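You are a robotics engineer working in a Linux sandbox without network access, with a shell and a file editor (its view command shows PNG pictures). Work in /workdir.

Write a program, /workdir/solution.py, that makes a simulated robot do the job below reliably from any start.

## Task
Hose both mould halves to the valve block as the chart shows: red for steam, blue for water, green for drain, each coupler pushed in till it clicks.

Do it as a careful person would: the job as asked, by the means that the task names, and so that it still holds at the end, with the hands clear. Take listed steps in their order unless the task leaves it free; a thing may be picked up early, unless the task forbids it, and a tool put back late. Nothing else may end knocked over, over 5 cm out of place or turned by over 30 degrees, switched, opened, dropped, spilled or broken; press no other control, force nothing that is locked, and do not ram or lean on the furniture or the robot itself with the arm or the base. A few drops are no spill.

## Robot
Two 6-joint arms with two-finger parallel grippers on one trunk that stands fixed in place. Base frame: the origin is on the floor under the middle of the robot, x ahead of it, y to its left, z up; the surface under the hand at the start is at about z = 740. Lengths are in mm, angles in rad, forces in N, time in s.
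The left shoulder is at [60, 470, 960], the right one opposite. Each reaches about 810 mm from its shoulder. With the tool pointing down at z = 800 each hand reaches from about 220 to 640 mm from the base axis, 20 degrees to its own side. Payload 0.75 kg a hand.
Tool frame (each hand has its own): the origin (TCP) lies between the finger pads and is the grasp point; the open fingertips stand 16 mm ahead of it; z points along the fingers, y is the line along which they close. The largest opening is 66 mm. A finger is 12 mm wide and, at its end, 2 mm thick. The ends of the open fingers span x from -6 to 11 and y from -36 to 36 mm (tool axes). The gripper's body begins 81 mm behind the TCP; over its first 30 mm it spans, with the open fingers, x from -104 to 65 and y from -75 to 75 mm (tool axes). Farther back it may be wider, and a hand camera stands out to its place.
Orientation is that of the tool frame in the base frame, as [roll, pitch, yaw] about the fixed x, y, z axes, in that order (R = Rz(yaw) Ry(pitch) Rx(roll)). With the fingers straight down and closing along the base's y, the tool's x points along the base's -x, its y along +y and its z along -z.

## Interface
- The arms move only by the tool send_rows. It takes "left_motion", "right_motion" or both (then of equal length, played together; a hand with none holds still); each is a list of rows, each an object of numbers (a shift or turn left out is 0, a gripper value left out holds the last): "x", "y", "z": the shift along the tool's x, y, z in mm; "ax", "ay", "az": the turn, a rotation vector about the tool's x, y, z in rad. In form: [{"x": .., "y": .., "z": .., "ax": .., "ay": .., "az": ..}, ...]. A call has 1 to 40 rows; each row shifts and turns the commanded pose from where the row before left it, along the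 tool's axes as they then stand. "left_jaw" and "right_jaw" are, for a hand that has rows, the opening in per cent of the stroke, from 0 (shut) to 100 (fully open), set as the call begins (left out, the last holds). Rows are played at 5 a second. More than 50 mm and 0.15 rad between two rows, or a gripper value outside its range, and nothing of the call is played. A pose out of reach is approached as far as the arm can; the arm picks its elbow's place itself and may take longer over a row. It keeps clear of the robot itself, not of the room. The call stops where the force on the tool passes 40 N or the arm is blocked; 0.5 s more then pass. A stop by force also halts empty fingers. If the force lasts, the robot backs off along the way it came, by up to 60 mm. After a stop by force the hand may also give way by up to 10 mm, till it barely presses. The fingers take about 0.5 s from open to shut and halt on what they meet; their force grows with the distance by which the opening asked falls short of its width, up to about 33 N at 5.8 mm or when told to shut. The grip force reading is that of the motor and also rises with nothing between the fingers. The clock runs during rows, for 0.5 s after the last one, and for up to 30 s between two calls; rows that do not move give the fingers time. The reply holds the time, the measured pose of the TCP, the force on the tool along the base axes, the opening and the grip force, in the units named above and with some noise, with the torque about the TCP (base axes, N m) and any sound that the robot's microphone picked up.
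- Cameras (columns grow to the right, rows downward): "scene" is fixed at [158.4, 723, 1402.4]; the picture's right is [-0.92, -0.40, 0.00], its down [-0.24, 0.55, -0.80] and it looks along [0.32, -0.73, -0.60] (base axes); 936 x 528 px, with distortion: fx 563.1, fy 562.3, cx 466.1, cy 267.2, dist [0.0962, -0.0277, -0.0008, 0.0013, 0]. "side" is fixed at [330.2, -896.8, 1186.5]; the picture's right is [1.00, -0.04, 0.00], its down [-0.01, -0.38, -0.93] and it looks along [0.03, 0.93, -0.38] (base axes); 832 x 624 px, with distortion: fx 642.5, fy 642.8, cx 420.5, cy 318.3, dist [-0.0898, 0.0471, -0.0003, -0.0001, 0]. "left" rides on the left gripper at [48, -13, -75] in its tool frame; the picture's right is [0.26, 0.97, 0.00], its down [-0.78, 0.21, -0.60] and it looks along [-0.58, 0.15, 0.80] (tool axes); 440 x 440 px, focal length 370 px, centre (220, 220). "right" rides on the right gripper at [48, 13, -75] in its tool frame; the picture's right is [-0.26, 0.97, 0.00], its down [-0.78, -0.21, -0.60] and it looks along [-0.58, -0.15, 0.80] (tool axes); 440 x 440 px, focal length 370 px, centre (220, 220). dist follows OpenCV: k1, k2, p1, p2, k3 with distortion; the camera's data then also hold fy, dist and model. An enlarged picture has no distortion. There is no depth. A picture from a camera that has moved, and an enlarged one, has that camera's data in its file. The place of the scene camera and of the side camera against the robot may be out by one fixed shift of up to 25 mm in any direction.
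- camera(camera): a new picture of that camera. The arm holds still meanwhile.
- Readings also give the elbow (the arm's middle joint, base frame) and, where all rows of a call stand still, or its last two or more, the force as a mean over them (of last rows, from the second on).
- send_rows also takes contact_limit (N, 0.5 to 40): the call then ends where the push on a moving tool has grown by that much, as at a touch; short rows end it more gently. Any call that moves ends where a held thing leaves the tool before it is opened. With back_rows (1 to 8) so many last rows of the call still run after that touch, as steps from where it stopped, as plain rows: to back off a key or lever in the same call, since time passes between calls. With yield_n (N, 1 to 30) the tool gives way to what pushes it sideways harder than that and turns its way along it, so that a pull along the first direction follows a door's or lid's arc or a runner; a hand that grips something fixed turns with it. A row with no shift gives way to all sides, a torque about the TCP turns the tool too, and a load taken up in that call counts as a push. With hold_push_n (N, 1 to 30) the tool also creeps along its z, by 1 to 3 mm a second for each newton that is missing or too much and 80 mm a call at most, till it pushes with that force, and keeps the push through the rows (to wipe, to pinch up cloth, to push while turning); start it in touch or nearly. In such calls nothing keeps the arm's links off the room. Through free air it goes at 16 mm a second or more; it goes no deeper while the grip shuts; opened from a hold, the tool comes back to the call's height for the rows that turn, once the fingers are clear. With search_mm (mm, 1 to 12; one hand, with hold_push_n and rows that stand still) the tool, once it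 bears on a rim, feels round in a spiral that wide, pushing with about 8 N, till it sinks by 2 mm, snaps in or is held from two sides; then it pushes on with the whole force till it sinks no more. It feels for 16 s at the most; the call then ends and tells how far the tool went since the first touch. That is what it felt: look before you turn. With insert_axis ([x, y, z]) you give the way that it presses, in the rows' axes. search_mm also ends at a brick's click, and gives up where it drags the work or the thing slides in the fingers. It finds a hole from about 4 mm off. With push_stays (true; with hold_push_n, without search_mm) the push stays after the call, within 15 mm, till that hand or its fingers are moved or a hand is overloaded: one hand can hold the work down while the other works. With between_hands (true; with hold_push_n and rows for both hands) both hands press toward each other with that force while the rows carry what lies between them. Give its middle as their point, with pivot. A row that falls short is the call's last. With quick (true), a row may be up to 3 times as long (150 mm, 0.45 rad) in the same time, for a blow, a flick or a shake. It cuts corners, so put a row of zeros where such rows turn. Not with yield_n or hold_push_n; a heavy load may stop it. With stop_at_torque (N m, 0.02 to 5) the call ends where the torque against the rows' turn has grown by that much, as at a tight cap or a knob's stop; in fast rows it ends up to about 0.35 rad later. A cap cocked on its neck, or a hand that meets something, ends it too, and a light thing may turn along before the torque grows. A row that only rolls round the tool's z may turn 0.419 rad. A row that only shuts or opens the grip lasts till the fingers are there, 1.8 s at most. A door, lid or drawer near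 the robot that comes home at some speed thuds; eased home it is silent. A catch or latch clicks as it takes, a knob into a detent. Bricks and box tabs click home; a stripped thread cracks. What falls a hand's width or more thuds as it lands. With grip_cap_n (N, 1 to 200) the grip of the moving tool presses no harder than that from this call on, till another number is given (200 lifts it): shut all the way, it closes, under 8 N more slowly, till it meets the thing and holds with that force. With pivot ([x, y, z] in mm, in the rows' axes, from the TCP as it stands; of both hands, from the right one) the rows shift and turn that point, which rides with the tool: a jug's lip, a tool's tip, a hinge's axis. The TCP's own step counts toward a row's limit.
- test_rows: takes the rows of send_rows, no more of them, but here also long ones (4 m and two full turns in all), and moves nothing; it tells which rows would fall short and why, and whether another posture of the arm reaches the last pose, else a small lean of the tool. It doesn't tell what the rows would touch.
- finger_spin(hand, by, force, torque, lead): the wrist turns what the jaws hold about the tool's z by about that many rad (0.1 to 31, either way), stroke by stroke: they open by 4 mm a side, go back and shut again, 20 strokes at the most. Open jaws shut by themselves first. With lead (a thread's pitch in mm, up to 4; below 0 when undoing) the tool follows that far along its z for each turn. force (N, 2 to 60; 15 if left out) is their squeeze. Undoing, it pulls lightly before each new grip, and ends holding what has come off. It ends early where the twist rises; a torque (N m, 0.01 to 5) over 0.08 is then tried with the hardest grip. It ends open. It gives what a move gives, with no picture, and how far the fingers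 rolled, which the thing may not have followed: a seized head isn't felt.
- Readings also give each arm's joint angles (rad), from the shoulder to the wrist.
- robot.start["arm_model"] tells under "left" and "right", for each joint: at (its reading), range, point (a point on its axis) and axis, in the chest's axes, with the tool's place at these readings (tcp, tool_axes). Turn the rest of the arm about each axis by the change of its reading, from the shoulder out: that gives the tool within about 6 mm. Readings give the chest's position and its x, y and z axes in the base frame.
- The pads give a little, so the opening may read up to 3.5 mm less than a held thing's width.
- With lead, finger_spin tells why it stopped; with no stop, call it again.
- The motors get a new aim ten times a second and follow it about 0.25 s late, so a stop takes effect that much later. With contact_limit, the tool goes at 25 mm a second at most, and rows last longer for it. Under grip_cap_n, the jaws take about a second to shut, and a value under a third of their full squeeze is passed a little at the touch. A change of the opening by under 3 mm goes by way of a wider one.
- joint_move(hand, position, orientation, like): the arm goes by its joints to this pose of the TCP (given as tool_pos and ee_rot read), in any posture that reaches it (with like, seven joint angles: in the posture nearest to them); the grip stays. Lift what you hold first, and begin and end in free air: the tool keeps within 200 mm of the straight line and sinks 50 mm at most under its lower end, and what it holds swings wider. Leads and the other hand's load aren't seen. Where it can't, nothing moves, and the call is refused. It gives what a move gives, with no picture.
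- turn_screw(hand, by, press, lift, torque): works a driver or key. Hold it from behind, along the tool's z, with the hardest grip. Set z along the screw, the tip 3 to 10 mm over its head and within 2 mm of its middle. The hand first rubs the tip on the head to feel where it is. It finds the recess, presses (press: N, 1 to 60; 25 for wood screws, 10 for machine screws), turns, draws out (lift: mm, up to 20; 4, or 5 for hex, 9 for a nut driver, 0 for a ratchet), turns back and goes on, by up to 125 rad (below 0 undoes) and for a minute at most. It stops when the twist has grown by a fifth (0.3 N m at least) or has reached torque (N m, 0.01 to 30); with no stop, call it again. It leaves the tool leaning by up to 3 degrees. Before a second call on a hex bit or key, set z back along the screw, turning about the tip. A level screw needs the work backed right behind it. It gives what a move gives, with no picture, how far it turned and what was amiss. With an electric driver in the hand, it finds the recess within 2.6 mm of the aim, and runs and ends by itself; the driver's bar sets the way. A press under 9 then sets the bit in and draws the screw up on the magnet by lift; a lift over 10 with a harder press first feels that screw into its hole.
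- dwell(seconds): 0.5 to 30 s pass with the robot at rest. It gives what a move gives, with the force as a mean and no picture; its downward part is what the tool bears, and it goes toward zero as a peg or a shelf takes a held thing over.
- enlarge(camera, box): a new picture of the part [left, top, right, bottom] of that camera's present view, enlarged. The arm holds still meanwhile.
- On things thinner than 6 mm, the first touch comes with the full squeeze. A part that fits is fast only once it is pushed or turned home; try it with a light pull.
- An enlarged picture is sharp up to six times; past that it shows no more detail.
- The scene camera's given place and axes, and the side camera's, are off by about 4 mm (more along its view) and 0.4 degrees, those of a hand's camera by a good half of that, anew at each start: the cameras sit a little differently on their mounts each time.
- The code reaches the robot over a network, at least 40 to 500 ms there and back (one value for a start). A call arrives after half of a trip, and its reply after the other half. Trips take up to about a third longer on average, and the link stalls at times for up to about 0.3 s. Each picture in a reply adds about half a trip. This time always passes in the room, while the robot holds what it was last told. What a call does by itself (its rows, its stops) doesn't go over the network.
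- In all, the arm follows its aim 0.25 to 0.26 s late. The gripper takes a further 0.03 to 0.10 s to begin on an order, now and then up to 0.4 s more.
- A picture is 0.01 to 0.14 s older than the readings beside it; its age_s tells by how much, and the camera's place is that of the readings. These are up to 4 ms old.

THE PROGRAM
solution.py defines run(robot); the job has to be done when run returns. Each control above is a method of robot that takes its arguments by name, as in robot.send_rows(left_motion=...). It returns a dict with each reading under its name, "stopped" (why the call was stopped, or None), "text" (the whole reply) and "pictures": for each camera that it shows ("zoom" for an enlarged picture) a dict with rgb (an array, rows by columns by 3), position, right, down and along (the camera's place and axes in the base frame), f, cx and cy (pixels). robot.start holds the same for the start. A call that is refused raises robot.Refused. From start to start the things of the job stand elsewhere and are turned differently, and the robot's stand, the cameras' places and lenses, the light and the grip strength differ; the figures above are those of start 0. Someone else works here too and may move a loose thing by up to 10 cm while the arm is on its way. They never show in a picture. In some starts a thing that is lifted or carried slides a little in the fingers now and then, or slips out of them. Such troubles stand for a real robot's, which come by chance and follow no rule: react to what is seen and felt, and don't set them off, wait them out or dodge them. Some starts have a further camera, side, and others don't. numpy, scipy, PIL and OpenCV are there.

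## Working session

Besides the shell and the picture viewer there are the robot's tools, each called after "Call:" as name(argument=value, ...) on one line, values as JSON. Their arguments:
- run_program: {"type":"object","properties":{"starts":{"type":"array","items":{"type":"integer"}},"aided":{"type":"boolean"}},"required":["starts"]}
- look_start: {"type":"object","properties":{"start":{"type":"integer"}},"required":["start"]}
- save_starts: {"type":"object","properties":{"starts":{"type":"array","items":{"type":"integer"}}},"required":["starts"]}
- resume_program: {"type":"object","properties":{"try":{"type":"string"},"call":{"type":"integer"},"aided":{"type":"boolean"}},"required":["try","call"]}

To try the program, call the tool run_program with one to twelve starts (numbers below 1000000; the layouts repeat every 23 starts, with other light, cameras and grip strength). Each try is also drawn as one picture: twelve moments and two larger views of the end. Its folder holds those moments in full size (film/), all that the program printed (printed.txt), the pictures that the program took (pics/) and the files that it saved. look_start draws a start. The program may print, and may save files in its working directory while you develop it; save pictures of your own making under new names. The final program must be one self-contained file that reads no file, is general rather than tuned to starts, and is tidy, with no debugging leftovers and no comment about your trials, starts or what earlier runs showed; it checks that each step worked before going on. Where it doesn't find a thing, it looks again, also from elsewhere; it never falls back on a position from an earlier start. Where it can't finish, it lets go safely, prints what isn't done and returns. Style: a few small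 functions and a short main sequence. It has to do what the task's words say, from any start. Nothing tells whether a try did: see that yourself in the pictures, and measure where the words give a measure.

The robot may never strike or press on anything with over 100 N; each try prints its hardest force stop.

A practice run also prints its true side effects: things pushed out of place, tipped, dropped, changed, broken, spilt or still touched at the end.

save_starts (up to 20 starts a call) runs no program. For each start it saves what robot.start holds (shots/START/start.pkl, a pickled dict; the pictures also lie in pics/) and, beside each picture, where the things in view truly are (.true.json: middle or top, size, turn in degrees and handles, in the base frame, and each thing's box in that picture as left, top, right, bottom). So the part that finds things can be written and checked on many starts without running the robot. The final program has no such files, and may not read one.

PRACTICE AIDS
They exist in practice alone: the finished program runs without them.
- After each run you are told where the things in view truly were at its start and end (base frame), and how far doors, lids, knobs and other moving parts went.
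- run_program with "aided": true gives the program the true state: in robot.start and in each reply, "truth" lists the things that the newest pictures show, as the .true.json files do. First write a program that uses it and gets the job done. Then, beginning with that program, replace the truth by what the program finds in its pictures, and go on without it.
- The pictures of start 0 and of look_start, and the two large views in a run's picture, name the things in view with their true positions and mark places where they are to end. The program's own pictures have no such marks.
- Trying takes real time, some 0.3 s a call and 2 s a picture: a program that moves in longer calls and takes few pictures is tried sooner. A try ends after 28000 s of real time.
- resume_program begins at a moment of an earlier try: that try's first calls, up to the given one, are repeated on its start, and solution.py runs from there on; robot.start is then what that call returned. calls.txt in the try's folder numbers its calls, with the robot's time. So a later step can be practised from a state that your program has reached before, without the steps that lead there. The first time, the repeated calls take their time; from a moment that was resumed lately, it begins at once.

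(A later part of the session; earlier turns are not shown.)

Call:
run_program(starts=[115,117,118,121,122,123,124,125,127,129,130,133])

```text
start 115: the program ran to its end; ended at 602 s after 497 calls; force stops 0; side effects: none; picture: runs/020_start115/film.png
truly, at the start (base frame, mm): green hose middle [367.0, 251.0, 752.0]; green coupler middle [428.0, 351.0, 749.0], turned -47.0 degrees; green coupler middle [466.0, 316.0, 750.0], turned -40.0 degrees; red hose middle [320.0, 234.0, 749.0]; red coupler middle [438.0, 214.0, 750.0], turned -117.0 degrees; red coupler middle [409.0, 156.0, 749.0], turned -112.0 degrees; blue hose middle [317.0, -11.0, 745.0]; blue coupler middle [416.0, 57.0, 749.0], turned -73.0 degrees; blue coupler middle [437.0, -11.0, 749.0], turned -73.0 degrees; green hose middle [342.0, -106.0, 745.0]; green coupler middle [457.0, -70.0, 749.0], turned -90.0 degrees; green coupler middle [457.0, -142.0, 749.0], turned -90.0 degrees; blue hose middle [273.0, -248.0, 745.0]; blue coupler middle [369.0, -176.0, 749.0], turned -70.0 degrees; blue coupler middle [393.0, -244.0, 749.0], turned -70.0 degrees; red hose middle [362.0, -413.0, 745.0]
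truly, at the end (base frame, mm): green hose middle [401.0, 110.0, 767.0]; green coupler middle [506.0, 190.0, 779.0], turned -91.0 degrees; green coupler middle [506.0, 7.0, 780.0], turned -92.0 degrees; red hose middle [399.0, 193.0, 775.0]; red coupler middle [506.0, 289.0, 780.0], turned -88.0 degrees; red coupler middle [506.0, 98.0, 780.0], turned -91.0 degrees; blue hose middle [398.0, 136.0, 770.0]; blue coupler middle [506.0, 239.0, 780.0], turned -87.0 degrees; blue coupler middle [506.0, 53.0, 780.0], turned -91.0 degrees; green hose middle [399.0, -235.0, 769.0]; green coupler middle [506.0, -139.0, 780.0], turned -88.0 degrees; green coupler middle [506.0, -330.0, 780.0], turned -91.0 degrees; blue hose middle [399.0, -186.0, 766.0]; blue coupler middle [506.0, -93.0, 780.0], turned -88.0 degrees; blue coupler middle [506.0, -279.0, 780.0], turned -91.0 degrees; red hose middle [399.0, -138.0, 764.0]

start 117: the program ran to its end; ended at 615 s after 521 calls; force stops 0; side effects: none; picture: runs/020_start117/film.png
truly, at the start (base frame, mm): green hose middle [295.0, 344.0, 749.0]; green coupler middle [407.0, 381.0, 749.0], turned -89.0 degrees; green coupler middle [412.0, 319.0, 749.0], turned -85.0 degrees; red hose middle [275.0, 275.0, 748.0]; red coupler middle [387.0, 245.0, 750.0], turned -123.0 degrees; red coupler middle [361.0, 187.0, 749.0], turned -120.0 degrees; blue hose middle [267.0, 20.0, 748.0]; blue coupler middle [362.0, 95.0, 749.0], turned -68.0 degrees; blue coupler middle [382.0, 40.0, 750.0], turned -62.0 degrees; green hose middle [345.0, -23.0, 745.0]; green coupler middle [465.0, -12.0, 749.0], turned -102.0 degrees; green coupler middle [451.0, -83.0, 749.0], turned -102.0 degrees; blue hose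 middle [262.0, -197.0, 745.0]; blue coupler middle [381.0, -182.0, 749.0], turned -100.0 degrees; blue coupler middle [369.0, -253.0, 749.0], turned -100.0 degrees; red hose middle [332.0, -349.0, 745.0]
truly, at the end (base frame, mm): green hose middle [399.0, 97.0, 766.0]; green coupler middle [506.0, 189.0, 780.0], turned -88.0 degrees; green coupler middle [506.0, 7.0, 780.0], turned -92.0 degrees; red hose middle [399.0, 195.0, 776.0]; red coupler middle [506.0, 98.0, 780.0], turned 89.0 degrees; red coupler middle [506.0, 290.0, 780.0], turned 91.0 degrees; blue hose middle [399.0, 145.0, 769.0]; blue coupler middle [506.0, 239.0, 780.0], turned -89.0 degrees; blue coupler middle [506.0, 53.0, 780.0], turned -91.0 degrees; green hose middle [399.0, -235.0, 776.0]; green coupler middle [506.0, -138.0, 780.0], turned -89.0 degrees; green coupler middle [506.0, -330.0, 780.0], turned -91.0 degrees; blue hose middle [415.0, -191.0, 769.0]; blue coupler middle [506.0, -279.0, 780.0], turned -93.0 degrees; blue coupler middle [506.0, -93.0, 780.0], turned -87.0 degrees; red hose middle [399.0, -138.0, 767.0]

start 118: the program ran to its end; ended at 582 s after 473 calls; force stops 0; side effects: none; picture: runs/020_start118/film.png
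truly, at the start (base frame, mm): green hose middle [385.0, 454.0, 745.0]; green coupler middle [503.0, 429.0, 749.0], turned -120.0 degrees; green coupler middle [467.0, 366.0, 749.0], turned -120.0 degrees; red hose middle [343.0, 137.0, 745.0]; red coupler middle [445.0, 202.0, 749.0], turned -75.0 degrees; red coupler middle [464.0, 132.0, 749.0], turned -75.0 degrees; blue hose middle [334.0, -29.0, 745.0]; blue coupler middle [394.0, 76.0, 749.0], turned -47.0 degrees; blue coupler middle [442.0, 25.0, 749.0], turned -46.0 degrees; green hose middle [345.0, -49.0, 753.0]; green coupler middle [458.0, -75.0, 750.0], turned -118.0 degrees; green coupler middle [447.0, -99.0, 750.0], turned -99.0 degrees; blue hose middle [350.0, -294.0, 745.0]; blue coupler middle [439.0, -213.0, 749.0], turned -65.0 degrees; blue coupler middle [469.0, -279.0, 749.0], turned -65.0 degrees; red hose middle [331.0, -420.0, 745.0]
truly, at the end (base frame, mm): green hose middle [399.0, 96.0, 765.0]; green coupler middle [506.0, 189.0, 780.0], turned -89.0 degrees; green coupler middle [506.0, 7.0, 780.0], turned -92.0 degrees; red hose middle [399.0, 193.0, 769.0]; red coupler middle [506.0, 290.0, 780.0], turned -89.0 degrees; red coupler middle [506.0, 98.0, 780.0], turned -91.0 degrees; blue hose middle [399.0, 145.0, 766.0]; blue coupler middle [506.0, 239.0, 780.0], turned -89.0 degrees; blue coupler middle [506.0, 53.0, 780.0], turned -92.0 degrees; green hose middle [412.0, -238.0, 776.0]; green coupler middle [506.0, -329.0, 780.0], turned -93.0 degrees; green coupler middle [506.0, -139.0, 780.0], turned -88.0 degrees; blue hose middle [400.0, -185.0, 765.0]; blue coupler middle [506.0, -93.0, 780.0], turned -88.0 degrees; blue coupler middle [506.0, -279.0, 780.0],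 turned -91.0 degrees; red hose middle [399.0, -139.0, 762.0]

start 121: the program ran to its end; ended at 585 s after 485 calls; force stops 0; side effects: none; picture: runs/020_start121/film.png
truly, at the start (base frame, mm): green hose middle [352.0, 516.0, 745.0]; green coupler middle [467.0, 480.0, 749.0], turned -125.0 degrees; green coupler middle [425.0, 421.0, 749.0], turned -125.0 degrees; red hose middle [322.0, 394.0, 753.0]; red coupler middle [428.0, 375.0, 751.0], turned 92.0 degrees; red coupler middle [425.0, 345.0, 750.0], turned 52.0 degrees; blue hose middle [331.0, 247.0, 745.0]; blue coupler middle [447.0, 223.0, 749.0], turned -119.0 degrees; blue coupler middle [415.0, 160.0, 749.0], turned -120.0 degrees; green hose middle [315.0, 34.0, 745.0]; green coupler middle [432.0, 64.0, 749.0], turned -92.0 degrees; green coupler middle [428.0, -8.0, 749.0], turned -92.0 degrees; blue hose middle [259.0, -114.0, 745.0]; blue coupler middle [379.0, -104.0, 749.0], turned -103.0 degrees; blue coupler middle [363.0, -174.0, 749.0], turned -103.0 degrees; red hose middle [432.0, -360.0, 745.0]
truly, at the end (base frame, mm): green hose middle [399.0, 196.0, 766.0]; green coupler middle [506.0, 289.0, 780.0], turned -88.0 degrees; green coupler middle [506.0, 106.0, 780.0], turned -91.0 degrees; red hose middle [399.0, 295.0, 775.0]; red coupler middle [506.0, 199.0, 780.0], turned 88.0 degrees; red coupler middle [506.0, 390.0, 780.0], turned 91.0 degrees; blue hose middle [399.0, 244.0, 768.0]; blue coupler middle [506.0, 340.0, 780.0], turned -89.0 degrees; blue coupler middle [506.0, 152.0, 780.0], turned -91.0 degrees; green hose middle [414.0, -137.0, 773.0]; green coupler middle [506.0, -229.0, 780.0], turned -92.0 degrees; green coupler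 middle [506.0, -39.0, 780.0], turned -88.0 degrees; blue hose middle [399.0, -86.0, 767.0]; blue coupler middle [506.0, 8.0, 780.0], turned -89.0 degrees; blue coupler middle [506.0, -179.0, 780.0], turned -91.0 degrees; red hose middle [397.0, -38.0, 771.0]
[7] the coupler has slid in the fing;

start 122: the program ran to its end; ended at 788 s after 639 calls; force stops 1, the hardest at 40 N; side effects: none; picture: runs/020_start122/film.png
truly, at the start (base frame, mm): green hose middle [305.0, 534.0, 745.0]; green coupler middle [423.0, 559.0, 749.0], turned -95.0 degrees; green coupler middle [416.0, 487.0, 749.0], turned -95.0 degrees; red hose middle [362.0, 371.0, 745.0]; red coupler middle [458.0, 452.0, 749.0], turned -67.0 degrees; red coupler middle [482.0, 364.0, 749.0], turned -74.0 degrees; blue hose middle [423.0, 95.0, 764.0]; blue coupler middle [414.0, 203.0, 751.0], turned -159.0 degrees; blue coupler middle [447.0, 202.0, 751.0], turned 158.0 degrees; green hose middle [388.0, 220.0, 757.0]; green coupler middle [464.0, 146.0, 751.0], turned 62.0 degrees; green coupler middle [448.0, 124.0, 753.0], turned 14.0 degrees; blue hose middle [261.0, -38.0, 745.0]; blue coupler middle [382.0, -40.0, 749.0], turned -108.0 degrees; blue coupler middle [359.0, -109.0, 749.0], turned -108.0 degrees; red hose middle [285.0, -229.0, 745.0]
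truly, at the end (base frame, mm): green hose middle [398.0, 247.0, 768.0]; green coupler middle [506.0, 339.0, 780.0], turned -89.0 degrees; green coupler middle [506.0, 157.0, 780.0], turned -92.0 degrees; red hose middle [399.0, 341.0, 776.0]; red coupler middle [506.0, 439.0, 780.0], turned -88.0 degrees; red coupler middle [506.0, 248.0, 780.0], turned -91.0 degrees; blue hose middle [416.0, 298.0, 771.0]; blue coupler middle [506.0, 389.0, 780.0], turned 93.0 degrees; blue coupler middle [506.0, 203.0, 780.0], turned 87.0 degrees; green hose middle [398.0, -83.0, 779.0]; green coupler middle [506.0, -179.0, 780.0], turned 88.0 degrees; green coupler middle [506.0, 11.0, 780.0], turned 92.0 degrees; blue hose middle [399.0, -38.0, 769.0]; blue coupler middle [506.0, 57.0, 780.0], turned -88.0 degrees; blue coupler middle [506.0, -129.0, 780.0], turned -92.0 degrees; red hose middle [433.0, 24.0, 790.0]
[6, 9] the fingers closed on 0 mm, whic; [6, 9] the fingers closed on 0 mm, whic; [7, 10] the move was stopped: stopped in; [7, 10] the fingers did not close on the;

start 123: the program ran to its end; ended at 692 s after 495 calls; force stops 0; side effects: none; picture: runs/020_start123/film.png
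truly, at the start (base frame, mm): green hose middle [308.0, 451.0, 745.0]; green coupler middle [404.0, 525.0, 749.0], turned -70.0 degrees; green coupler middle [429.0, 457.0, 749.0], turned -70.0 degrees; red hose middle [399.0, 314.0, 745.0]; red coupler middle [514.0, 349.0, 749.0], turned -90.0 degrees; red coupler middle [513.0, 277.0, 749.0], turned -90.0 degrees; blue hose middle [376.0, 203.0, 745.0]; blue coupler middle [496.0, 211.0, 749.0], turned -104.0 degrees; blue coupler middle [479.0, 140.0, 749.0], turned -104.0 degrees; green hose middle [348.0, 46.0, 745.0]; green coupler middle [464.0, 79.0, 749.0], turned -92.0 degrees; green coupler middle [462.0, 7.0, 749.0], turned -92.0 degrees; blue hose middle [364.0, -108.0, 745.0]; blue coupler middle [466.0, -44.0, 749.0], turned -75.0 degrees; blue coupler middle [485.0, -113.0, 749.0], turned -75.0 degrees; red hose middle [377.0, -239.0, 745.0]
truly, at the end (base frame, mm): green hose middle [449.0, 247.0, 765.0]; green coupler middle [556.0, 340.0, 780.0], turned -89.0 degrees; green coupler middle [556.0, 157.0, 780.0], turned -91.0 degrees; red hose middle [449.0, 342.0, 768.0]; red coupler middle [556.0, 439.0, 780.0], turned -88.0 degrees; red coupler middle [556.0, 249.0, 780.0], turned -91.0 degrees; blue hose middle [449.0, 295.0, 767.0]; blue coupler middle [556.0, 390.0, 780.0], turned -89.0 degrees; blue coupler middle [556.0, 203.0, 780.0], turned -92.0 degrees; green hose middle [450.0, -84.0, 768.0]; green coupler middle [556.0, 11.0, 780.0], turned -88.0 degrees; green coupler middle [556.0, -179.0, 780.0], turned -91.0 degrees; blue hose middle [449.0, -36.0, 767.0]; blue coupler middle [556.0, 57.0, 780.0], turned -88.0 degrees; blue coupler middle [556.0, -129.0, 780.0], turned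 -91.0 degrees; red hose middle [449.0, 12.0, 766.0]

start 124: the program ran to its end; ended at 583 s after 467 calls; force stops 0; side effects: none; picture: runs/020_start124/film.png
truly, at the start (base frame, mm): green hose middle [285.0, 275.0, 748.0]; green coupler middle [386.0, 339.0, 749.0], turned -75.0 degrees; green coupler middle [404.0, 272.0, 750.0], turned -74.0 degrees; red hose middle [305.0, 204.0, 748.0]; red coupler middle [421.0, 182.0, 750.0], turned -117.0 degrees; red coupler middle [400.0, 135.0, 749.0], turned -109.0 degrees; blue hose middle [323.0, 29.0, 745.0]; blue coupler middle [432.0, 74.0, 749.0], turned -86.0 degrees; blue coupler middle [442.0, 3.0, 749.0], turned -86.0 degrees; green hose middle [326.0, -75.0, 745.0]; green coupler middle [445.0, -50.0, 749.0], turned -95.0 degrees; green coupler middle [435.0, -121.0, 749.0], turned -95.0 degrees; blue hose middle [266.0, -242.0, 745.0]; blue coupler middle [363.0, -171.0, 749.0], turned -71.0 degrees; blue coupler middle [387.0, -239.0, 749.0], turned -71.0 degrees; red hose middle [382.0, -464.0, 745.0]
truly, at the end (base frame, mm): green hose middle [399.0, 97.0, 763.0]; green coupler middle [506.0, 189.0, 780.0], turned -88.0 degrees; green coupler middle [506.0, 7.0, 780.0], turned -92.0 degrees; red hose middle [400.0, 195.0, 772.0]; red coupler middle [506.0, 99.0, 780.0], turned 89.0 degrees; red coupler middle [506.0, 290.0, 780.0], turned 91.0 degrees; blue hose middle [399.0, 145.0, 765.0]; blue coupler middle [506.0, 239.0, 780.0], turned -89.0 degrees; blue coupler middle [506.0, 53.0, 780.0], turned -92.0 degrees; green hose middle [399.0, -236.0, 769.0]; green coupler middle [506.0, -139.0, 780.0], turned -89.0 degrees; green coupler middle [506.0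, -330.0, 780.0], turned -91.0 degrees; blue hose middle [399.0, -186.0, 767.0]; blue coupler middle [506.0, -92.0, 780.0], turned -89.0 degrees; blue coupler middle [506.0, -279.0, 780.0], turned -91.0 degrees; red hose middle [399.0, -139.0, 764.0]

start 125: the program ran to its end; ended at 614 s after 529 calls; force stops 1, the hardest at 40 N; side effects: none; picture: runs/020_start125/film.png
truly, at the start (base frame, mm): green hose middle [482.0, 466.0, 745.0]; green coupler middle [600.0, 489.0, 749.0], turned -96.0 degrees; green coupler middle [592.0, 418.0, 749.0], turned -96.0 degrees; red hose middle [345.0, 184.0, 749.0]; red coupler middle [446.0, 244.0, 749.0], turned -75.0 degrees; red coupler middle [463.0, 192.0, 750.0], turned -70.0 degrees; blue hose middle [372.0, 108.0, 748.0]; blue coupler middle [489.0, 97.0, 750.0], turned -112.0 degrees; blue coupler middle [475.0, 53.0, 749.0], turned -102.0 degrees; green hose middle [319.0, -15.0, 745.0]; green coupler middle [438.0, 3.0, 749.0], turned -99.0 degrees; green coupler middle [427.0, -68.0, 749.0], turned -98.0 degrees; blue hose middle [287.0, -200.0, 745.0]; blue coupler middle [379.0, -123.0, 749.0], turned -67.0 degrees; blue coupler middle [407.0, -189.0, 749.0], turned -67.0 degrees; red hose middle [316.0, -298.0, 745.0]
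truly, at the end (base frame, mm): green hose middle [449.0, 146.0, 765.0]; green coupler middle [556.0, 240.0, 780.0], turned -89.0 degrees; green coupler middle [556.0, 56.0, 780.0], turned -91.0 degrees; red hose middle [449.0, 242.0, 769.0]; red coupler middle [556.0, 339.0, 780.0], turned -89.0 degrees; red coupler middle [556.0, 148.0, 780.0], turned -91.0 degrees; blue hose middle [449.0, 196.0, 766.0]; blue coupler middle [556.0, 289.0, 780.0], turned -89.0 degrees; blue coupler middle [556.0, 102.0, 780.0], turned -91.0 degrees; green hose middle [449.0, -181.0, 768.0]; green coupler middle [556.0, -88.0, 780.0], turned -89.0 degrees; green coupler middle [556.0, -279.0, 780.0], turned -91.0 degrees; blue hose middle [450.0, -134.0, 769.0]; blue coupler middle [556.0, -43.0, 780.0], turned -89.0 degrees; blue coupler middle [556.0, -229.0, 780.0], turned -91.0 degrees; red hose middle [448.0, -87.0, 768.0]
[8] the coupler is not where it was; [8] the move was stopped: stopped in;

start 127: the program ran to its end; ended at 777 s after 596 calls; force stops 2, the hardest at 40 N; side effects: none; picture: runs/020_start127/film.png
truly, at the start (base frame, mm): green hose middle [387.0, 450.0, 745.0]; green coupler middle [469.0, 539.0, 749.0], turned -60.0 degrees; green coupler middle [505.0, 476.0, 749.0], turned -60.0 degrees; red hose middle [288.0, 322.0, 745.0]; red coupler middle [394.0, 378.0, 749.0], turned -80.0 degrees; red coupler middle [407.0, 307.0, 749.0], turned -80.0 degrees; blue hose middle [377.0, 130.0, 745.0]; blue coupler middle [415.0, 249.0, 749.0], turned -36.0 degrees; blue coupler middle [491.0, 182.0, 750.0], turned -48.0 degrees; green hose middle [436.0, 192.0, 764.0]; green coupler middle [519.0, 130.0, 750.0],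 turned 65.0 degrees; green coupler middle [506.0, 102.0, 751.0], turned 23.0 degrees; blue hose middle [279.0, -67.0, 745.0]; blue coupler middle [391.0, -23.0, 749.0], turned -86.0 degrees; blue coupler middle [397.0, -94.0, 749.0], turned -86.0 degrees; red hose middle [305.0, -262.0, 745.0]
truly, at the end (base frame, mm): green hose middle [449.0, 247.0, 766.0]; green coupler middle [556.0, 339.0, 780.0], turned -89.0 degrees; green coupler middle [556.0, 157.0, 780.0], turned -92.0 degrees; red hose middle [449.0, 344.0, 770.0]; red coupler middle [556.0, 439.0, 780.0], turned -88.0 degrees; red coupler middle [556.0, 248.0, 780.0], turned -91.0 degrees; blue hose middle [449.0, 294.0, 767.0]; blue coupler middle [556.0, 389.0, 780.0], turned -89.0 degrees; blue coupler middle [556.0, 203.0, 780.0], turned -91.0 degrees; green hose middle [453.0, -93.0, 789.0]; green coupler middle [556.0, 12.0, 780.0], turned 89.0 degrees; green coupler middle [556.0, -179.0, 780.0], turned 86.0 degrees; blue hose middle [467.0, -37.0, 766.0]; blue coupler middle [556.0, -129.0, 780.0], turned -94.0 degrees; blue coupler middle [556.0, 57.0, 780.0], turned -85.0 degrees; red hose middle [449.0, 13.0, 766.0]
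[3] the fingers closed on 0 mm, whic; [11] the coupler is not where it was; [11] the move was stopped: stopped in; [11] the fingers did not close on the; [11] the fingers did not close on the;

start 129: the program ran to its end; ended at 826 s after 653 calls; force stops 1, the hardest at 40 N; side effects: none; picture: runs/020_start129/film.png
truly, at the start (base frame, mm): green hose middle [353.0, 416.0, 745.0]; green coupler middle [440.0, 499.0, 749.0], turned -64.0 degrees; green coupler middle [473.0, 435.0, 749.0], turned -65.0 degrees; red hose middle [303.0, 301.0, 754.0]; red coupler middle [414.0, 294.0, 750.0], turned 100.0 degrees; red coupler middle [407.0, 268.0, 750.0], turned 59.0 degrees; blue hose middle [355.0, 214.0, 745.0]; blue coupler middle [472.0, 181.0, 749.0], turned -121.0 degrees; blue coupler middle [432.0, 124.0, 749.0], turned -121.0 degrees; green hose middle [313.0, -16.0, 745.0]; green coupler middle [418.0, 42.0, 749.0], turned -79.0 degrees; green coupler middle [433.0, -28.0, 749.0], turned -78.0 degrees; blue hose middle [398.0, -129.0, 745.0]; blue coupler middle [518.0, -118.0, 749.0], turned -102.0 degrees; blue coupler middle [502.0, -188.0, 749.0], turned -102.0 degrees; red hose middle [266.0, -163.0, 747.0]
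truly, at the end (base frame, mm): green hose middle [449.0, 197.0, 764.0]; green coupler middle [556.0, 290.0, 780.0], turned -89.0 degrees; green coupler middle [556.0, 107.0, 780.0], turned -92.0 degrees; red hose middle [449.0, 296.0, 777.0]; red coupler middle [556.0, 199.0, 780.0], turned 88.0 degrees; red coupler middle [556.0, 390.0, 780.0], turned 91.0 degrees; blue hose middle [449.0, 247.0, 769.0]; blue coupler middle [556.0, 340.0, 780.0], turned -89.0 degrees; blue coupler middle [556.0, 153.0, 780.0], turned -91.0 degrees; green hose middle [449.0, -129.0, 769.0]; green coupler middle [556.0, -38.0, 780.0], turned -88.0 degrees; green coupler middle [556.0, -229.0, 780.0], turned -92.0 degrees; blue hose middle [449.0, -90.0, 767.0]; blue coupler middle [555.0, 7.0, 780.0], turned -88.0 degrees; blue coupler middle [556.0, -180.0, 780.0], turned -90.0 degrees; red hose middle [448.0, -38.0, 768.0]
[6, 9] something is in the way of the f; [6] the port is out of reach with th; [8] the coupler cannot be made out b; [8] the port is out of reach with th; [8] the hose is caught;

start 130: the program ran to its end; ended at 565 s after 470 calls; force stops 0; side effects: none; picture: runs/020_start130/film.png
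truly, at the start (base frame, mm): green hose middle [393.0, 414.0, 745.0]; green coupler middle [512.0, 400.0, 749.0], turned -114.0 degrees; green coupler middle [483.0, 334.0, 749.0], turned -114.0 degrees; red hose middle [313.0, 276.0, 745.0]; red coupler middle [433.0, 274.0, 749.0], turned -108.0 degrees; red coupler middle [411.0, 205.0, 749.0], turned -108.0 degrees; blue hose middle [405.0, 136.0, 745.0]; blue coupler middle [520.0, 171.0, 749.0], turned -90.0 degrees; blue coupler middle [519.0, 99.0, 749.0], turned -90.0 degrees; green hose middle [400.0, -115.0, 748.0]; green coupler middle [481.0, -22.0, 749.0], turned -61.0 degrees; green coupler middle [514.0, -87.0, 749.0], turned -61.0 degrees; blue hose middle [361.0, -209.0, 748.0]; blue coupler middle [441.0, -120.0, 749.0], turned -56.0 degrees; blue coupler middle [459.0, -155.0, 750.0], turned -43.0 degrees; red hose middle [367.0, -304.0, 745.0]
truly, at the end (base frame, mm): green hose middle [449.0, 146.0, 767.0]; green coupler middle [556.0, 239.0, 780.0], turned -89.0 degrees; green coupler middle [556.0, 57.0, 780.0], turned -92.0 degrees; red hose middle [449.0, 243.0, 770.0]; red coupler middle [556.0, 340.0, 780.0], turned -89.0 degrees; red coupler middle [556.0, 149.0, 780.0], turned -91.0 degrees; blue hose middle [449.0, 196.0, 767.0]; blue coupler middle [556.0, 290.0, 780.0], turned -89.0 degrees; blue coupler middle [556.0, 103.0, 780.0], turned -92.0 degrees; green hose middle [450.0, -188.0, 770.0]; green coupler middle [556.0, -89.0, 780.0], turned -88.0 degrees; green coupler middle [556.0, -280.0, 780.0], turned -91.0 degrees; blue hose middle [449.0, -136.0, 768.0]; blue coupler middle [556.0, -43.0, 780.0], turned -88.0 degrees; blue coupler middle [556.0, -229.0, 780.0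], turned -91.0 degrees; red hose middle [449.0, -88.0, 767.0]

start 133: the program ran to its end; ended at 634 s after 532 calls; force stops 0; side effects: none; picture: runs/020_start133/film.png
truly, at the start (base frame, mm): green hose middle [345.0, 485.0, 747.0]; green coupler middle [457.0, 514.0, 749.0], turned -91.0 degrees; green coupler middle [458.0, 482.0, 750.0], turned -74.0 degrees; red hose middle [385.0, 431.0, 749.0]; red coupler middle [498.0, 398.0, 749.0], turned -121.0 degrees; red coupler middle [479.0, 366.0, 750.0], turned -108.0 degrees; blue hose middle [354.0, 247.0, 745.0]; blue coupler middle [470.0, 214.0, 749.0], turned -123.0 degrees; blue coupler middle [431.0, 153.0, 749.0], turned -123.0 degrees; green hose middle [388.0, 137.0, 748.0]; green coupler middle [503.0, 153.0, 749.0], turned -96.0 degrees; green coupler middle [496.0, 81.0, 750.0], turned -95.0 degrees; blue hose middle [390.0, 15.0, 745.0]; blue coupler middle [501.0, -31.0, 749.0], turned -130.0 degrees; blue coupler middle [455.0, -86.0, 749.0], turned -130.0 degrees; red hose middle [301.0, -251.0, 745.0]
truly, at the end (base frame, mm): green hose middle [449.0, 247.0, 766.0]; green coupler middle [556.0, 339.0, 780.0], turned -89.0 degrees; green coupler middle [556.0, 157.0, 780.0], turned -92.0 degrees; red hose middle [449.0, 345.0, 774.0]; red coupler middle [556.0, 249.0, 780.0], turned 88.0 degrees; red coupler middle [556.0, 440.0, 780.0], turned 91.0 degrees; blue hose middle [449.0, 295.0, 768.0]; blue coupler middle [556.0, 389.0, 780.0], turned -89.0 degrees; blue coupler middle [556.0, 203.0, 780.0], turned -92.0 degrees; green hose middle [449.0, -76.0, 778.0]; green coupler middle [556.0, 11.0, 780.0], turned -88.0 degrees; green coupler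 middle [556.0, -179.0, 780.0], turned -92.0 degrees; blue hose middle [468.0, -37.0, 776.0]; blue coupler middle [556.0, -129.0, 780.0], turned -93.0 degrees; blue coupler middle [556.0, 57.0, 780.0], turned -86.0 degrees; red hose middle [450.0, 5.0, 767.0]
[9] something is in the way of the f; [9] something is in the way of the f;
```

```bash
cd /workdir; python3 w/ev.py runs/020_*; for d in runs/020_*; do echo -n "${d:9}: "; grep CHECK $d/log.txt | tail -12 | awk '{printf "%s:%s ", $2, $3}'; echo; done; grep -h heard runs/020_*/log.txt | grep -o 'heard: [a-z, ]*' | sort | uniq -c
```

```text
020_start115  r6@1pp!p ok; r9@8pp!p ok; r10@15L210 r7@21pp!p ok; r10@26pp!p ok; r11@31L203 r8@37pp!p ok; r11@42pp!p ok; l5@47pNpp!p ok; l2@54pp!p ok; l1@59L224 l1@67~pp!p ok; l4@74~pp!p ok; l0@79L203 l0@89pp!p ok; l3@94~pp!p ok;
020_start117  r6@1pp!p ok; r9@7pp!p ok; r10@14L224 r10@26pp!p ok; r7@32L49 r7@37pp!p ok; r11@42L217 r11@50pp!p ok; r8@57~pp!p ok; l5@62pp!p ok; l2@68pp!p ok; l1@75L196 l4@81pp!p ok; l1@88pp!p ok; l0@95L203 l3@101pp!p ok; l0@107pp!p ok;
020_start118  r6@1pp!p ok; r9@6pp!p ok; r7@12L196 r7@18pp!p ok; r10@24ppp!p ok; r11@30L231 r11@38ppp!p ok; r8@44pp!p ok; l5@49pp!p ok; l2@55pp!p ok; l1@60L196 l4@66ppp!p ok; l1@71pp!p ok; l0@76L189 l3@82pp!p ok; l0@88pp!p ok;
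020_start121  r6@1pp!p ok; r9@8pp!p ok; r7@13L217 r10@21pp!p ok; r7@28~_ X(has slid in fi); r7@32~pp!p ok; r11@37L210 r11@45pp!p ok; r8@50pp!p ok; l5@55pp!p ok; l2@60pp!p ok; l1@65L196 l4@71pp!p ok; l1@76pp!p ok; l3@81L196 l3@88pp!p ok; l0@93ppp!p ok;
020_start122  r6@1(relay)_ l6@7~ X(fingers closed); l6@12~ X(fingers closed); l6@17L196 r9@25~pp!p ok; r6@30(relay)_ l6@34 l6@35~pp!p ok; l7@40L217R X(move was stopp); r10@44L112 X(fingers did no); r10@48 r10@49~pp!p ok; l7@54RpBRNppBRpp!FRGRp ok; l11@60(relay)L196 r8@67 r8@68pp!p ok; r11@73pp!p ok; l5@78ppp!p ok; l2@83pp!p ok; l4@90L217 l1@98pppp!p ok; l4@103pp!p ok; l3@108L196 l3@114pp!p ok; l0@119pppp!p ok; AGAIN9 r9@127pp AGAIN7 l7@131pp
020_start123  r6@1(relay)_ l6@6~pp!p ok; r9@11pp!p ok; r10@17L189 r7@23ppp!p ok; r10@29pp!p ok; r11@36L196 r8@42pp!p ok; r11@48pp!p ok; l5@53pp!p ok; l2@58pp!p ok; l1@63L196 l4@69pp!p ok; l1@74ppp!p ok; l0@79L196 l3@85pp!p ok; l0@90ppppppp!p ok;
020_start124  r6@1pp!p ok; r9@7pp!p ok; r10@13L210 r7@21pp!p ok; r10@26pp!p ok; r11@32L203 r8@38pp!p ok; r11@43pp!p ok; l5@48pp!p ok; l2@54pp!p ok; l1@59L196 l4@65pp!p ok; l1@70pp!p ok; l0@75L189 l3@81pp!p ok; l0@86pp!p ok;
020_start125  r6@1pp!p ok; r9@6pp!p ok; r7@11L196 r7@17pp!p ok; r10@23pp!p ok; r11@28L210 r11@36pp!p ok; r8@43 X(is not where i); r8@47~FR X(move was stopp); r8@51L77 r8@56 r8@57~pp!p ok; l5@62pp!p ok; l2@68pp!p ok; l1@73L238 l1@81ppp!p ok; l4@93~pp!p ok; l0@99L196 l3@105pp!p ok; l0@110pp!p ok;
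020_start127  r6@1(relay)_ l6@6pp!p ok; r9@11ppp!p ok; r10@16L217 r10@24pp!p ok; r7@29pNpp!p ok; l8@35L21(later); l5@38pp!p ok; l2@43 l2@44ppp!p ok; l1@56L196 l4@62pp!p ok; l1@67ppp!p ok; l0@72L203 l0@80ppp!p ok; l3@85~ X(fingers closed); l3@88pp!p ok; l8@95L0pp!p ok; r11@102 r11@103 X(is not where i); r11@105 r11@106~FR_FR X(move was stopp); r11@112L119 X(fingers did no); r11@115L70 X(fingers did no); r11@118 r11@119~pp!p ok; AGAIN8 l8@127pp
020_start129  r6@1~ X(something is i); r6@4L217 r9@12~pp!p ok; r6@24~_ X(port is out of); l6@29~pp!p ok; r10@34L196 r7@40pp!p ok; r10@46pp!p ok; r11@52L217 r11@60pp!p ok; r8@66~_ X(cannot be made); r8@70_ X(port is out of); r8@75L56FR X(hose is caught); r8@78L105 r8@83 r8@84~ppp!p ok; l5@89pp!p ok; l2@94ppp!p ok; l1@99L196 l4@105pp!p ok; l1@110ppp!p ok; l0@116L203 l3@123ppp!p ok; l0@128ppp!p ok; AGAIN10 r10@136pp
020_start130  r6@1pp!p ok; r9@7pp!p ok; r10@14L196 r7@20pp!p ok; r10@26ppp!p ok; r11@31L196 r8@37pp!p ok; r11@43pp!p ok; l5@48pp!p ok; l2@54pp!p ok; l1@59L196 l4@65~pp!p ok; l1@70 l1@71pp!p ok; l0@76L203 l3@82pp!p ok; l0@87ppp!p ok;
020_start133  r6@1(relay)_ l6@6pp!p ok; r9@11 X(something is i); r9@14 X(something is i); r9@17L77 r9@22pp!p ok; l7@27L189 r10@35pp!p ok; r7@40pp!p ok; l8@47L196 r8@53pp!p ok; r11@59pp!p ok; l5@64pp!p ok; l2@69pp!p ok; l1@74L196 l4@80pp!p ok; l1@85pppp!p ok; l3@90L189 l3@96pp!p ok; l0@101ppp!p ok;
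start115: 0:-0.03 1:0.46 2:1.25 3:-0.14 4:0.34 5:0.22 6:0.22 7:0.33 8:0.40 9:0.06 10:0.04 11:-0.01 
start117: 0:0.37 1:0.36 2:0.51 3:0.05 4:0.20 5:0.44 6:0.36 7:0.81 8:0.15 9:0.20 10:0.39 11:0.17 
start118: 0:0.12 1:0.22 2:0.62 3:0.06 4:0.29 5:0.38 6:0.02 7:0.11 8:0.36 9:0.79 10:0.36 11:0.34 
start121: 0:0.14 1:0.26 2:0.61 3:0.25 4:0.27 5:0.37 6:0.95 7:0.16 8:0.81 9:1.40 10:0.53 11:0.63 
start122: 0:-0.26 1:0.30 2:0.15 3:-0.44 4:0.77 5:0.81 6:1.09 7:1.62 8:0.86 9:0.02 10:0.58 11:0.09 
start123: 0:0.46 1:0.62 2:0.49 3:0.18 4:0.41 5:0.28 6:0.09 7:0.00 8:0.10 9:0.23 10:0.38 11:0.23 
start124: 0:0.28 1:0.39 2:1.04 3:0.30 4:0.43 5:0.66 6:0.09 7:0.30 8:0.48 9:0.25 10:0.50 11:0.37 
start125: 0:0.19 1:0.10 2:0.21 3:0.03 4:0.15 5:0.19 6:0.05 7:0.41 8:0.50 9:0.73 10:0.48 11:0.89 
start127: 0:0.07 1:0.43 2:0.59 3:0.27 4:0.31 5:0.46 6:1.23 7:1.39 8:0.42 9:0.65 10:0.80 11:0.15 
start129: 0:-0.01 1:-0.14 2:0.42 3:0.02 4:0.29 5:0.32 6:-0.09 7:0.94 8:-0.02 9:0.44 10:0.44 11:1.00 
start130: 0:0.03 1:0.17 2:0.29 3:0.30 4:0.51 5:0.60 6:0.02 7:0.35 8:0.32 9:0.34 10:0.34 11:0.20 
start133: 0:0.34 1:0.30 2:0.48 3:0.45 4:0.49 5:0.68 6:0.81 7:0.85 8:0.53 9:0.50 10:0.34 11:0.15 
    143 heard: snap
      1 heard: snap stopped in row 
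      2 heard: thud
```

View /workdir/runs/020_start122/film.png

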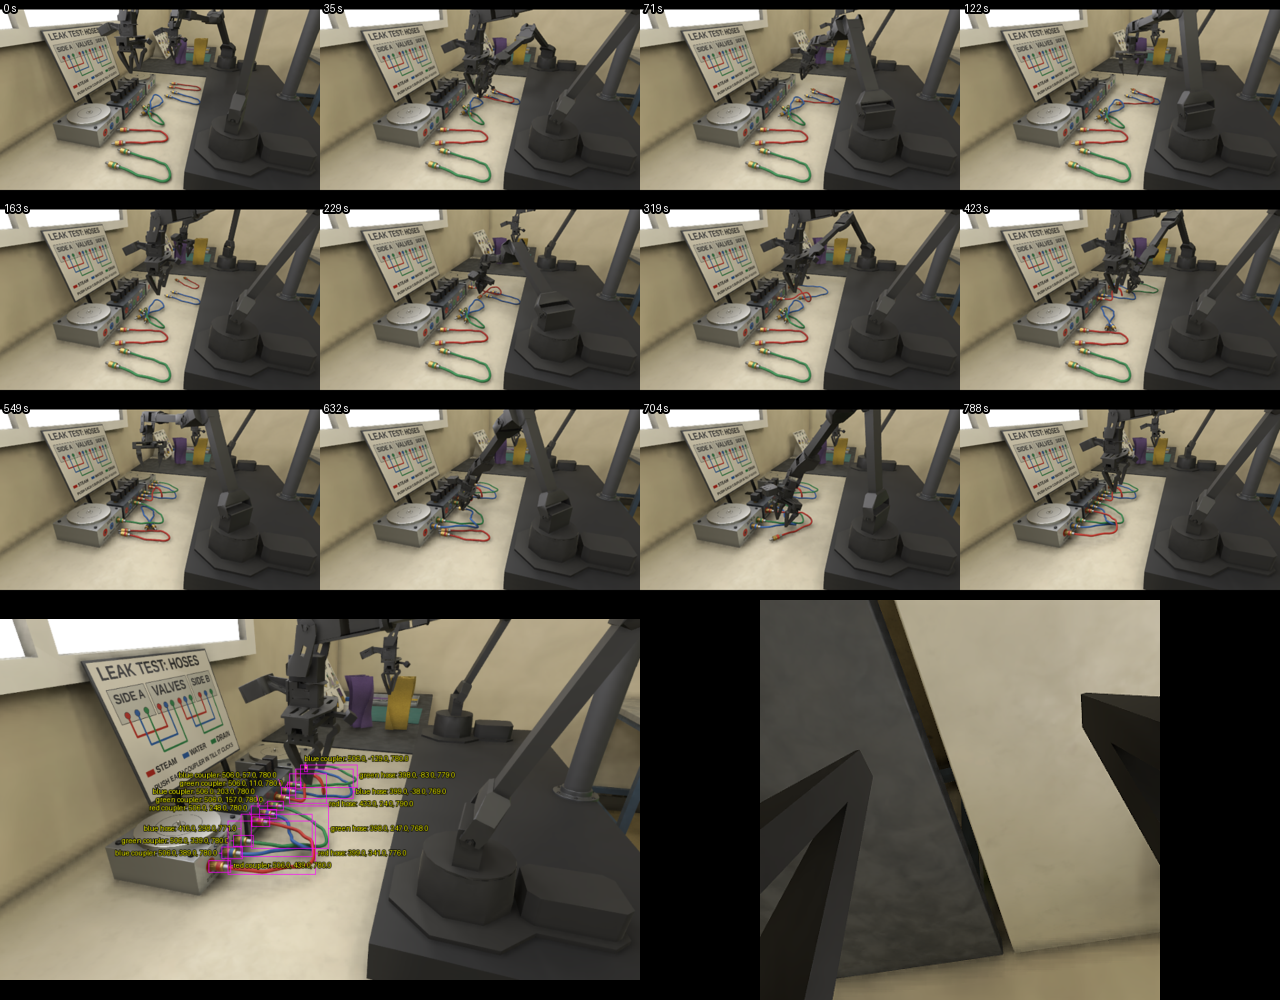

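```bash
cd /workdir; grep -n -B8 -A3 thud runs/020_*/log.txt | cut -c1-210; echo; awk '/PIC 54 /,/DONE 7/' runs/020_start122/log.txt | grep -v '   off' | cut -c1-230
```

```text
runs/020_start122/log.txt-293-r t 207.60 at [ 355.3 -233.4  783.9] lag [  5 -11  -3  -3   5  -4] F [ 1.2  0.1 -5.4] w 17.40
runs/020_start122/log.txt-294-   off [ 0.6 -3.  -2.4] [-0.2  0.1 -0.6]
runs/020_start122/log.txt-295-find held <R [3.2 0.5 7.9] [-0.94, -0.0, 0.34] q0.69> was <R [ 3.5 -0.   6.8] [-0.94, -0.0, 0.35] q0.78> covered 0.00 0.97
runs/020_start122/log.txt-296-PIC 33 lifted
runs/020_start122/log.txt-297-   grip 3.08 8.91
runs/020_start122/log.txt-298-PUT DOWN [413.97  37.27 749.5 ]
runs/020_start122/log.txt-299-r t 211.30 at [417.5  30.3 769.6] lag [ 12  28 -30   7  17   5] F [3.2 0.6 2. ] w 17.40
runs/020_start122/log.txt-300-   off [ 3.1 -6.4 -0.4] [-0.6 -0.5  0.1]
runs/020_start122/log.txt:301:r t 213.90 at [399.6  32.3 882.3] lag [  5 -17 -19   1   5  -7] F [ 2.   1.8 -3.6] w 29.60 heard: thud
runs/020_start122/log.txt-302-   off [-5.6  1.9 -7.7] [-0.7  1.  -0.1]
runs/020_start122/log.txt-303-r t 217.50 at [ 303.1 -436.4 1010.1] lag [  2   0   5 -17   0   3] F [5.4 1.3 2.2] w 65.60
runs/020_start122/log.txt-304-   off [ 3.1  3.6 10.1] [ 1.2 -1.7  0.3]
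--
runs/020_start125/log.txt-529-   off [ 2.5 -0.1  0.5] [-0.2 -0.2  0.2]
runs/020_start125/log.txt-530-r t 291.90 at [ 397.8 -391.2  808.6] lag [ 10  16  -2 -12   5  11] F [2.2 1.4 2.6] w 6.80
runs/020_start125/log.txt-531-   off [-0.1  1.3  1.5] [ 0.2 -0.3 -0. ]
runs/020_start125/log.txt-532-r t 292.90 at [ 391.6 -392.4  771.4] lag [ 12  13   4 -23  -1  12] F [2.5 0.8 3.4] w 6.80
runs/020_start125/log.txt-533-   off [ 0.9  0.1 -0.1] [ 0.1  0.2 -0.2]
runs/020_start125/log.txt-534-PIC 55 scene
runs/020_start125/log.txt-535-r t 295.50 at [ 390.3 -393.9  887.4] lag [ 10 -10 -17 -13  13   5] F [ 1.8 -0.6 -6.1] w 29.90
runs/020_start125/log.txt-536-   off [-1.4 -1.5 -2.6] [-0.5 -0.   0. ]
runs/020_start125/log.txt:537:r t 296.60 at [ 407.5 -383.   948.1] lag [ 14  -7 -19  -8   4  -2] F [ 0.4 -0.2 -4.7] w 65.90 heard: thud
runs/020_start125/log.txt-538-   off [-1.9 -1.3  0.7] [ 0.1  0.4 -0.1]
runs/020_start125/log.txt-539-PIC 56 over
runs/020_start125/log.txt-540-PLAN right 8 <G [ 513.7 -329.6  749.5] [0.5, -0.86, 0.0] q0.80> 0.35 [0, 0.15, 0.30] True 1.53

PIC 54 over
PLAN left 7 <B [416.7   4.9 749.5] [0.72, 0.7, 0.0] q0.64> 0.35 [-0.15, -0.30] True 0.71
STATE 2 True [0.00] [-104.   -130.32  749.5 ] True 0
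l t 335.90 at [396.8  -0.7 823.9] lag [  6 -22  26   9 -26  13] F [-6.2 12.3  2.4] w 66.00
close <B [416.7   4.9 749.5] [0.72, 0.7, 0.0] q0.64> <B [415.7   5.  749.8] [0.73, 0.69, 0.01] q0.69>
PIC 55 close
way in -0.15 4.00 [0. 0. 0.] 0.04 0.00 0.00
l t 337.80 at [396.9   0.7 807.3] lag [  9 -12  25   8 -15   6] F [ 0.4 -1.5  2. ] w 1.20
l t 338.50 at [402.9   3.  788. ] lag [ -3  -9   4  12 -14  -7] F [-7.3 11.5  2.6] w 1.20
l t 339.40 at [409.2   1.4 778.8] lag [  2 -17  21  13 -16   4] F [-4.7  5.   2.5] w 1.20
l t 340.60 at [409.2   1.4 778.4] lag [  2 -18  23  12 -18   4] F [-4.6  6.7  2.2] w 26.20
above <B [415.7   5.  749.8] [0.73, 0.69, 0.01] q0.69> <B [415.2   4.6 750.4] [0.73, 0.69, -0.0] q0.58>
PIC 56 above
l t 341.80 at [410.2   5.4 770.4] lag [  3 -33  30  10 -17  18] F [  5.3 -10.3  -1.7] w 26.20
l t 343.20 at [415.6   4.4 761.2] lag [ -1 -17  26   9 -21   8] F [-7.9 12.4  5.6] w 26.50
l t 344.30 at [416.    4.4 760.8] lag [ -1 -19  28   9 -21   9] F [-7.1  9.8  6. ] w 16.90
held <B [3.9 2.3 9.4] [-0.94, -0.0, 0.35] q0.58>
l t 345.90 at [404.4  -3.7 777.5] lag [ 17 -62  35  14 -20   3] F [  7.6 -12.4  -5.7] w 16.60
find held <B [ 2.7  1.8 11.6] [-0.96, 0.02, 0.29] q0.37> was <B [3.9 0.  9.4] [-0.94, -0.0, 0.35] q0.58> covered 0.00 0.78
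PIC 57 lifted
   grip 1.43 12.04
l t 348.70 at [430.6  46.5 804.5] lag [-26  -7  38   8 -13   1] F [ 0.  -4.7  3.9] w 16.50
l t 349.60 at [444.3  55.4 792.1] lag [-41  -4  25   3 -13  -2] F [-7.6  0.8  4.6] w 16.50
l t 350.60 at [457.9  58.1 789.8] lag [-54  -8  26  -7 -17  -8] F [-11.9   2.    3.1] w 16.50
find held <B [ 3.7  1.4 10.2] [-0.96, 0.02, 0.29] q0.63> was <B [ 2.7  1.8 11.6] [-0.96, 0.02, 0.29] q0.37> covered 0.00 1.00
PIC 58 port
   grip 2.89 11.00
port [-0.12  1.08  0.17] 0.71
l t 351.50 at [466.5  60.  788.9] lag [-59 -12  27  -4 -21  -9] F [-12.8   2.6   4.2] w 16.50
   tip [-18.52  -3.71  -2.42] angle [-0.13 -0.57]
l t 352.30 at [473.1  59.9 790.2] lag [-62 -11  22  -9 -18 -14] F [-15.9   3.3   3.6] w 16.50
   tip [-11.77  -4.1   -0.65] angle [-0.67  0.2 ]
l t 353.10 at [477.6  59.5 790.4] lag [-58 -10  19  -3 -14 -11] F [-15.    4.7   2.7] w 16.50
   tip [-7.3  -4.6  -0.67] angle [-0.57 -0.18]
l t 353.90 at [479.1  60.2 790.5] lag [-59 -13  24 -16 -20  -7] F [-14.3   3.9   3.5] w 16.50
   tip [-5.83 -3.91 -0.56] angle [-0.62 -0.17]
l t 354.70 at [482.7  60.1 791.3] lag [-56 -15  28 -13 -19   0] F [-7.7 -3.2  3.8] w 16.50
RESYNC
   tip [-2.1  -4.    0.52] angle [-0.46  0.34]
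l t 356.10 at [484.4  60.3 784.9] lag [-15   2  -1   2  -1  -6] F [-17.8   3.1   5.2] w 16.50
   tip [-0.62 -3.67 -6.37] angle [-0.33 -0.58]
PUSH 15.00 -0.00
l t 357.50 at [476.7  51.3 784. ] lag [-102   -4   -9  -38  -20   -6] F [ 0.4 -4.9  0.8] w 16.40 stopped in row 2 (left hand): the arm was blocked; the commanded pose is now the measured one
RESYNC
   tip [ -8.42 -13.34  -7.43] angle [-1.79 -0.76]
l t 358.20 at [476.6  51.2 784. ] lag [0 0 0 0 0 0] F [ 1.5 -5.9  0.8] w 16.40
NO CLICK
l t 359.40 at [471.5  58.1 793.5] lag [-12 -12   8  -8   7   0] F [  8.7 -14.9  -2.8] w 16.40
l t 360.20 at [455.1  59.2 794.1] lag [-6 -6  6 -4 16 -4] F [  8.8 -16.1  -2.1] w 16.40
l t 361.20 at [460.4  60.2 788.9] lag [-22  23 -11   0  22 -16] F [-6.9 -0.4  2.7] w 16.40
find held <B [4.1 1.4 9.8] [-0.96, 0.02, 0.27] q0.60> was <B [ 3.7  1.4 10.2] [-0.96, 0.02, 0.29] q0.63> covered 0.00 0.95
PIC 59 port
   grip 3.41 10.69
port [-0.07  1.19  0.3 ] 0.57
l t 362.10 at [468.3  62.1 788.4] lag [-28  23 -19  -4  26 -15] F [-9.2  1.   3.1] w 16.40
   tip [-17.3   -1.9   -2.56] angle [-0.4  -0.28]
l t 362.90 at [474.9  61.8 789.2] lag [-34  18 -12 -13  16  -8] F [-11.8   2.1   2.3] w 16.40
   tip [-10.84  -2.25  -2.02] angle [-0.34 -0.64]
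l t 363.70 at [480.8  62.  790.3] lag [-38  10   2 -27  -4  -5] F [-12.5   2.3   1.4] w 16.40
   tip [-4.89 -1.92 -0.68] angle [-0.13 -0.35]
l t 364.50 at [482.1  62.1 791.5] lag [-43 -16  13 -22  -3  -4] F [  3.2 -16.3  -3.4] w 16.40
   tip [-3.41 -2.11  0.86] angle [-0.49  0.26]
l t 365.30 at [482.6  62.4 791.2] lag [-47  15  -6 -11   6  -6] F [-6.8 -5.4  2.5] w 16.40
   tip [-3.   -1.64  0.45] angle [-0.16  0.03]
l t 366.50 at [486.   62.9 790.7] lag [-52  19 -10 -19  -1 -14] F [-16.    3.2   3.2] w 16.40
   tip [ 0.32 -0.85 -0.5 ] angle [ 0.41 -0.64]
PUSH 15.00 -0.00
l t 367.50 at [493.5  63.9 790.8] lag [-109    5   -2  -58  -20   -8] F [-28.5   2.4   3.1] w 16.40
   tip [ 7.8  -0.04 -0.28] angle [ 0.3  -0.44]
   tip [ 7.8  -0.04 -0.28] angle [ 0.3  -0.44]
PUSH 22.00 -0.00
l t 368.50 at [491.5  63.4 791.4] lag [-138   12  -23  -84  -13  -12] F [-8.5  8.5  1.2] w 16.40 stopped in row 3 (left hand): the arm was blocked; the commanded pose is now the measured one
RESYNC
   tip [ 5.81 -0.5   0.21] angle [ 0.4  -0.56]
   tip [ 5.81 -0.5   0.21] angle [ 0.4  -0.56]
PUSH 27.00 -0.00
l t 370.30 at [497.9  64.  789.5] lag [-115  -10    3  -58  -31   -8] F [-33.3   9.8   5.5] w 16.50
   tip [12.37 -0.1  -1.05] angle [0.01 0.41]
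   tip [12.37 -0.1  -1.05] angle [0.01 0.41]
PUSH 32.00 -2.86
l t 371.30 at [497.6  63.7 790.7] lag [-128    1  -25  -65  -31  -30] F [-7.3  7.8 -1. ] w 16.40 heard: snap stopped in row 3 (left hand): the force on the tool passed its limit at 40 N (the readings are from after the stop); the 
RESYNC
GAVE UP
RESYNC
   tip [12.04 -0.15  0.07] angle [0.44 0.32]
   tip [12.04 -0.15  0.07] angle [0.44 0.32]
PUSH 22.00 -0.00
l t 373.20 at [498.9  64.2 790.2] lag [-96   2 -13 -49 -18  -5] F [-27.8   9.1   3.7] w 16.40
l t 374.20 at [498.7  63.5 790.6] lag [ -2  -6  14   0 -15  -1] F [-3.3  3.5  5.4] w 16.40
DONE 7
```

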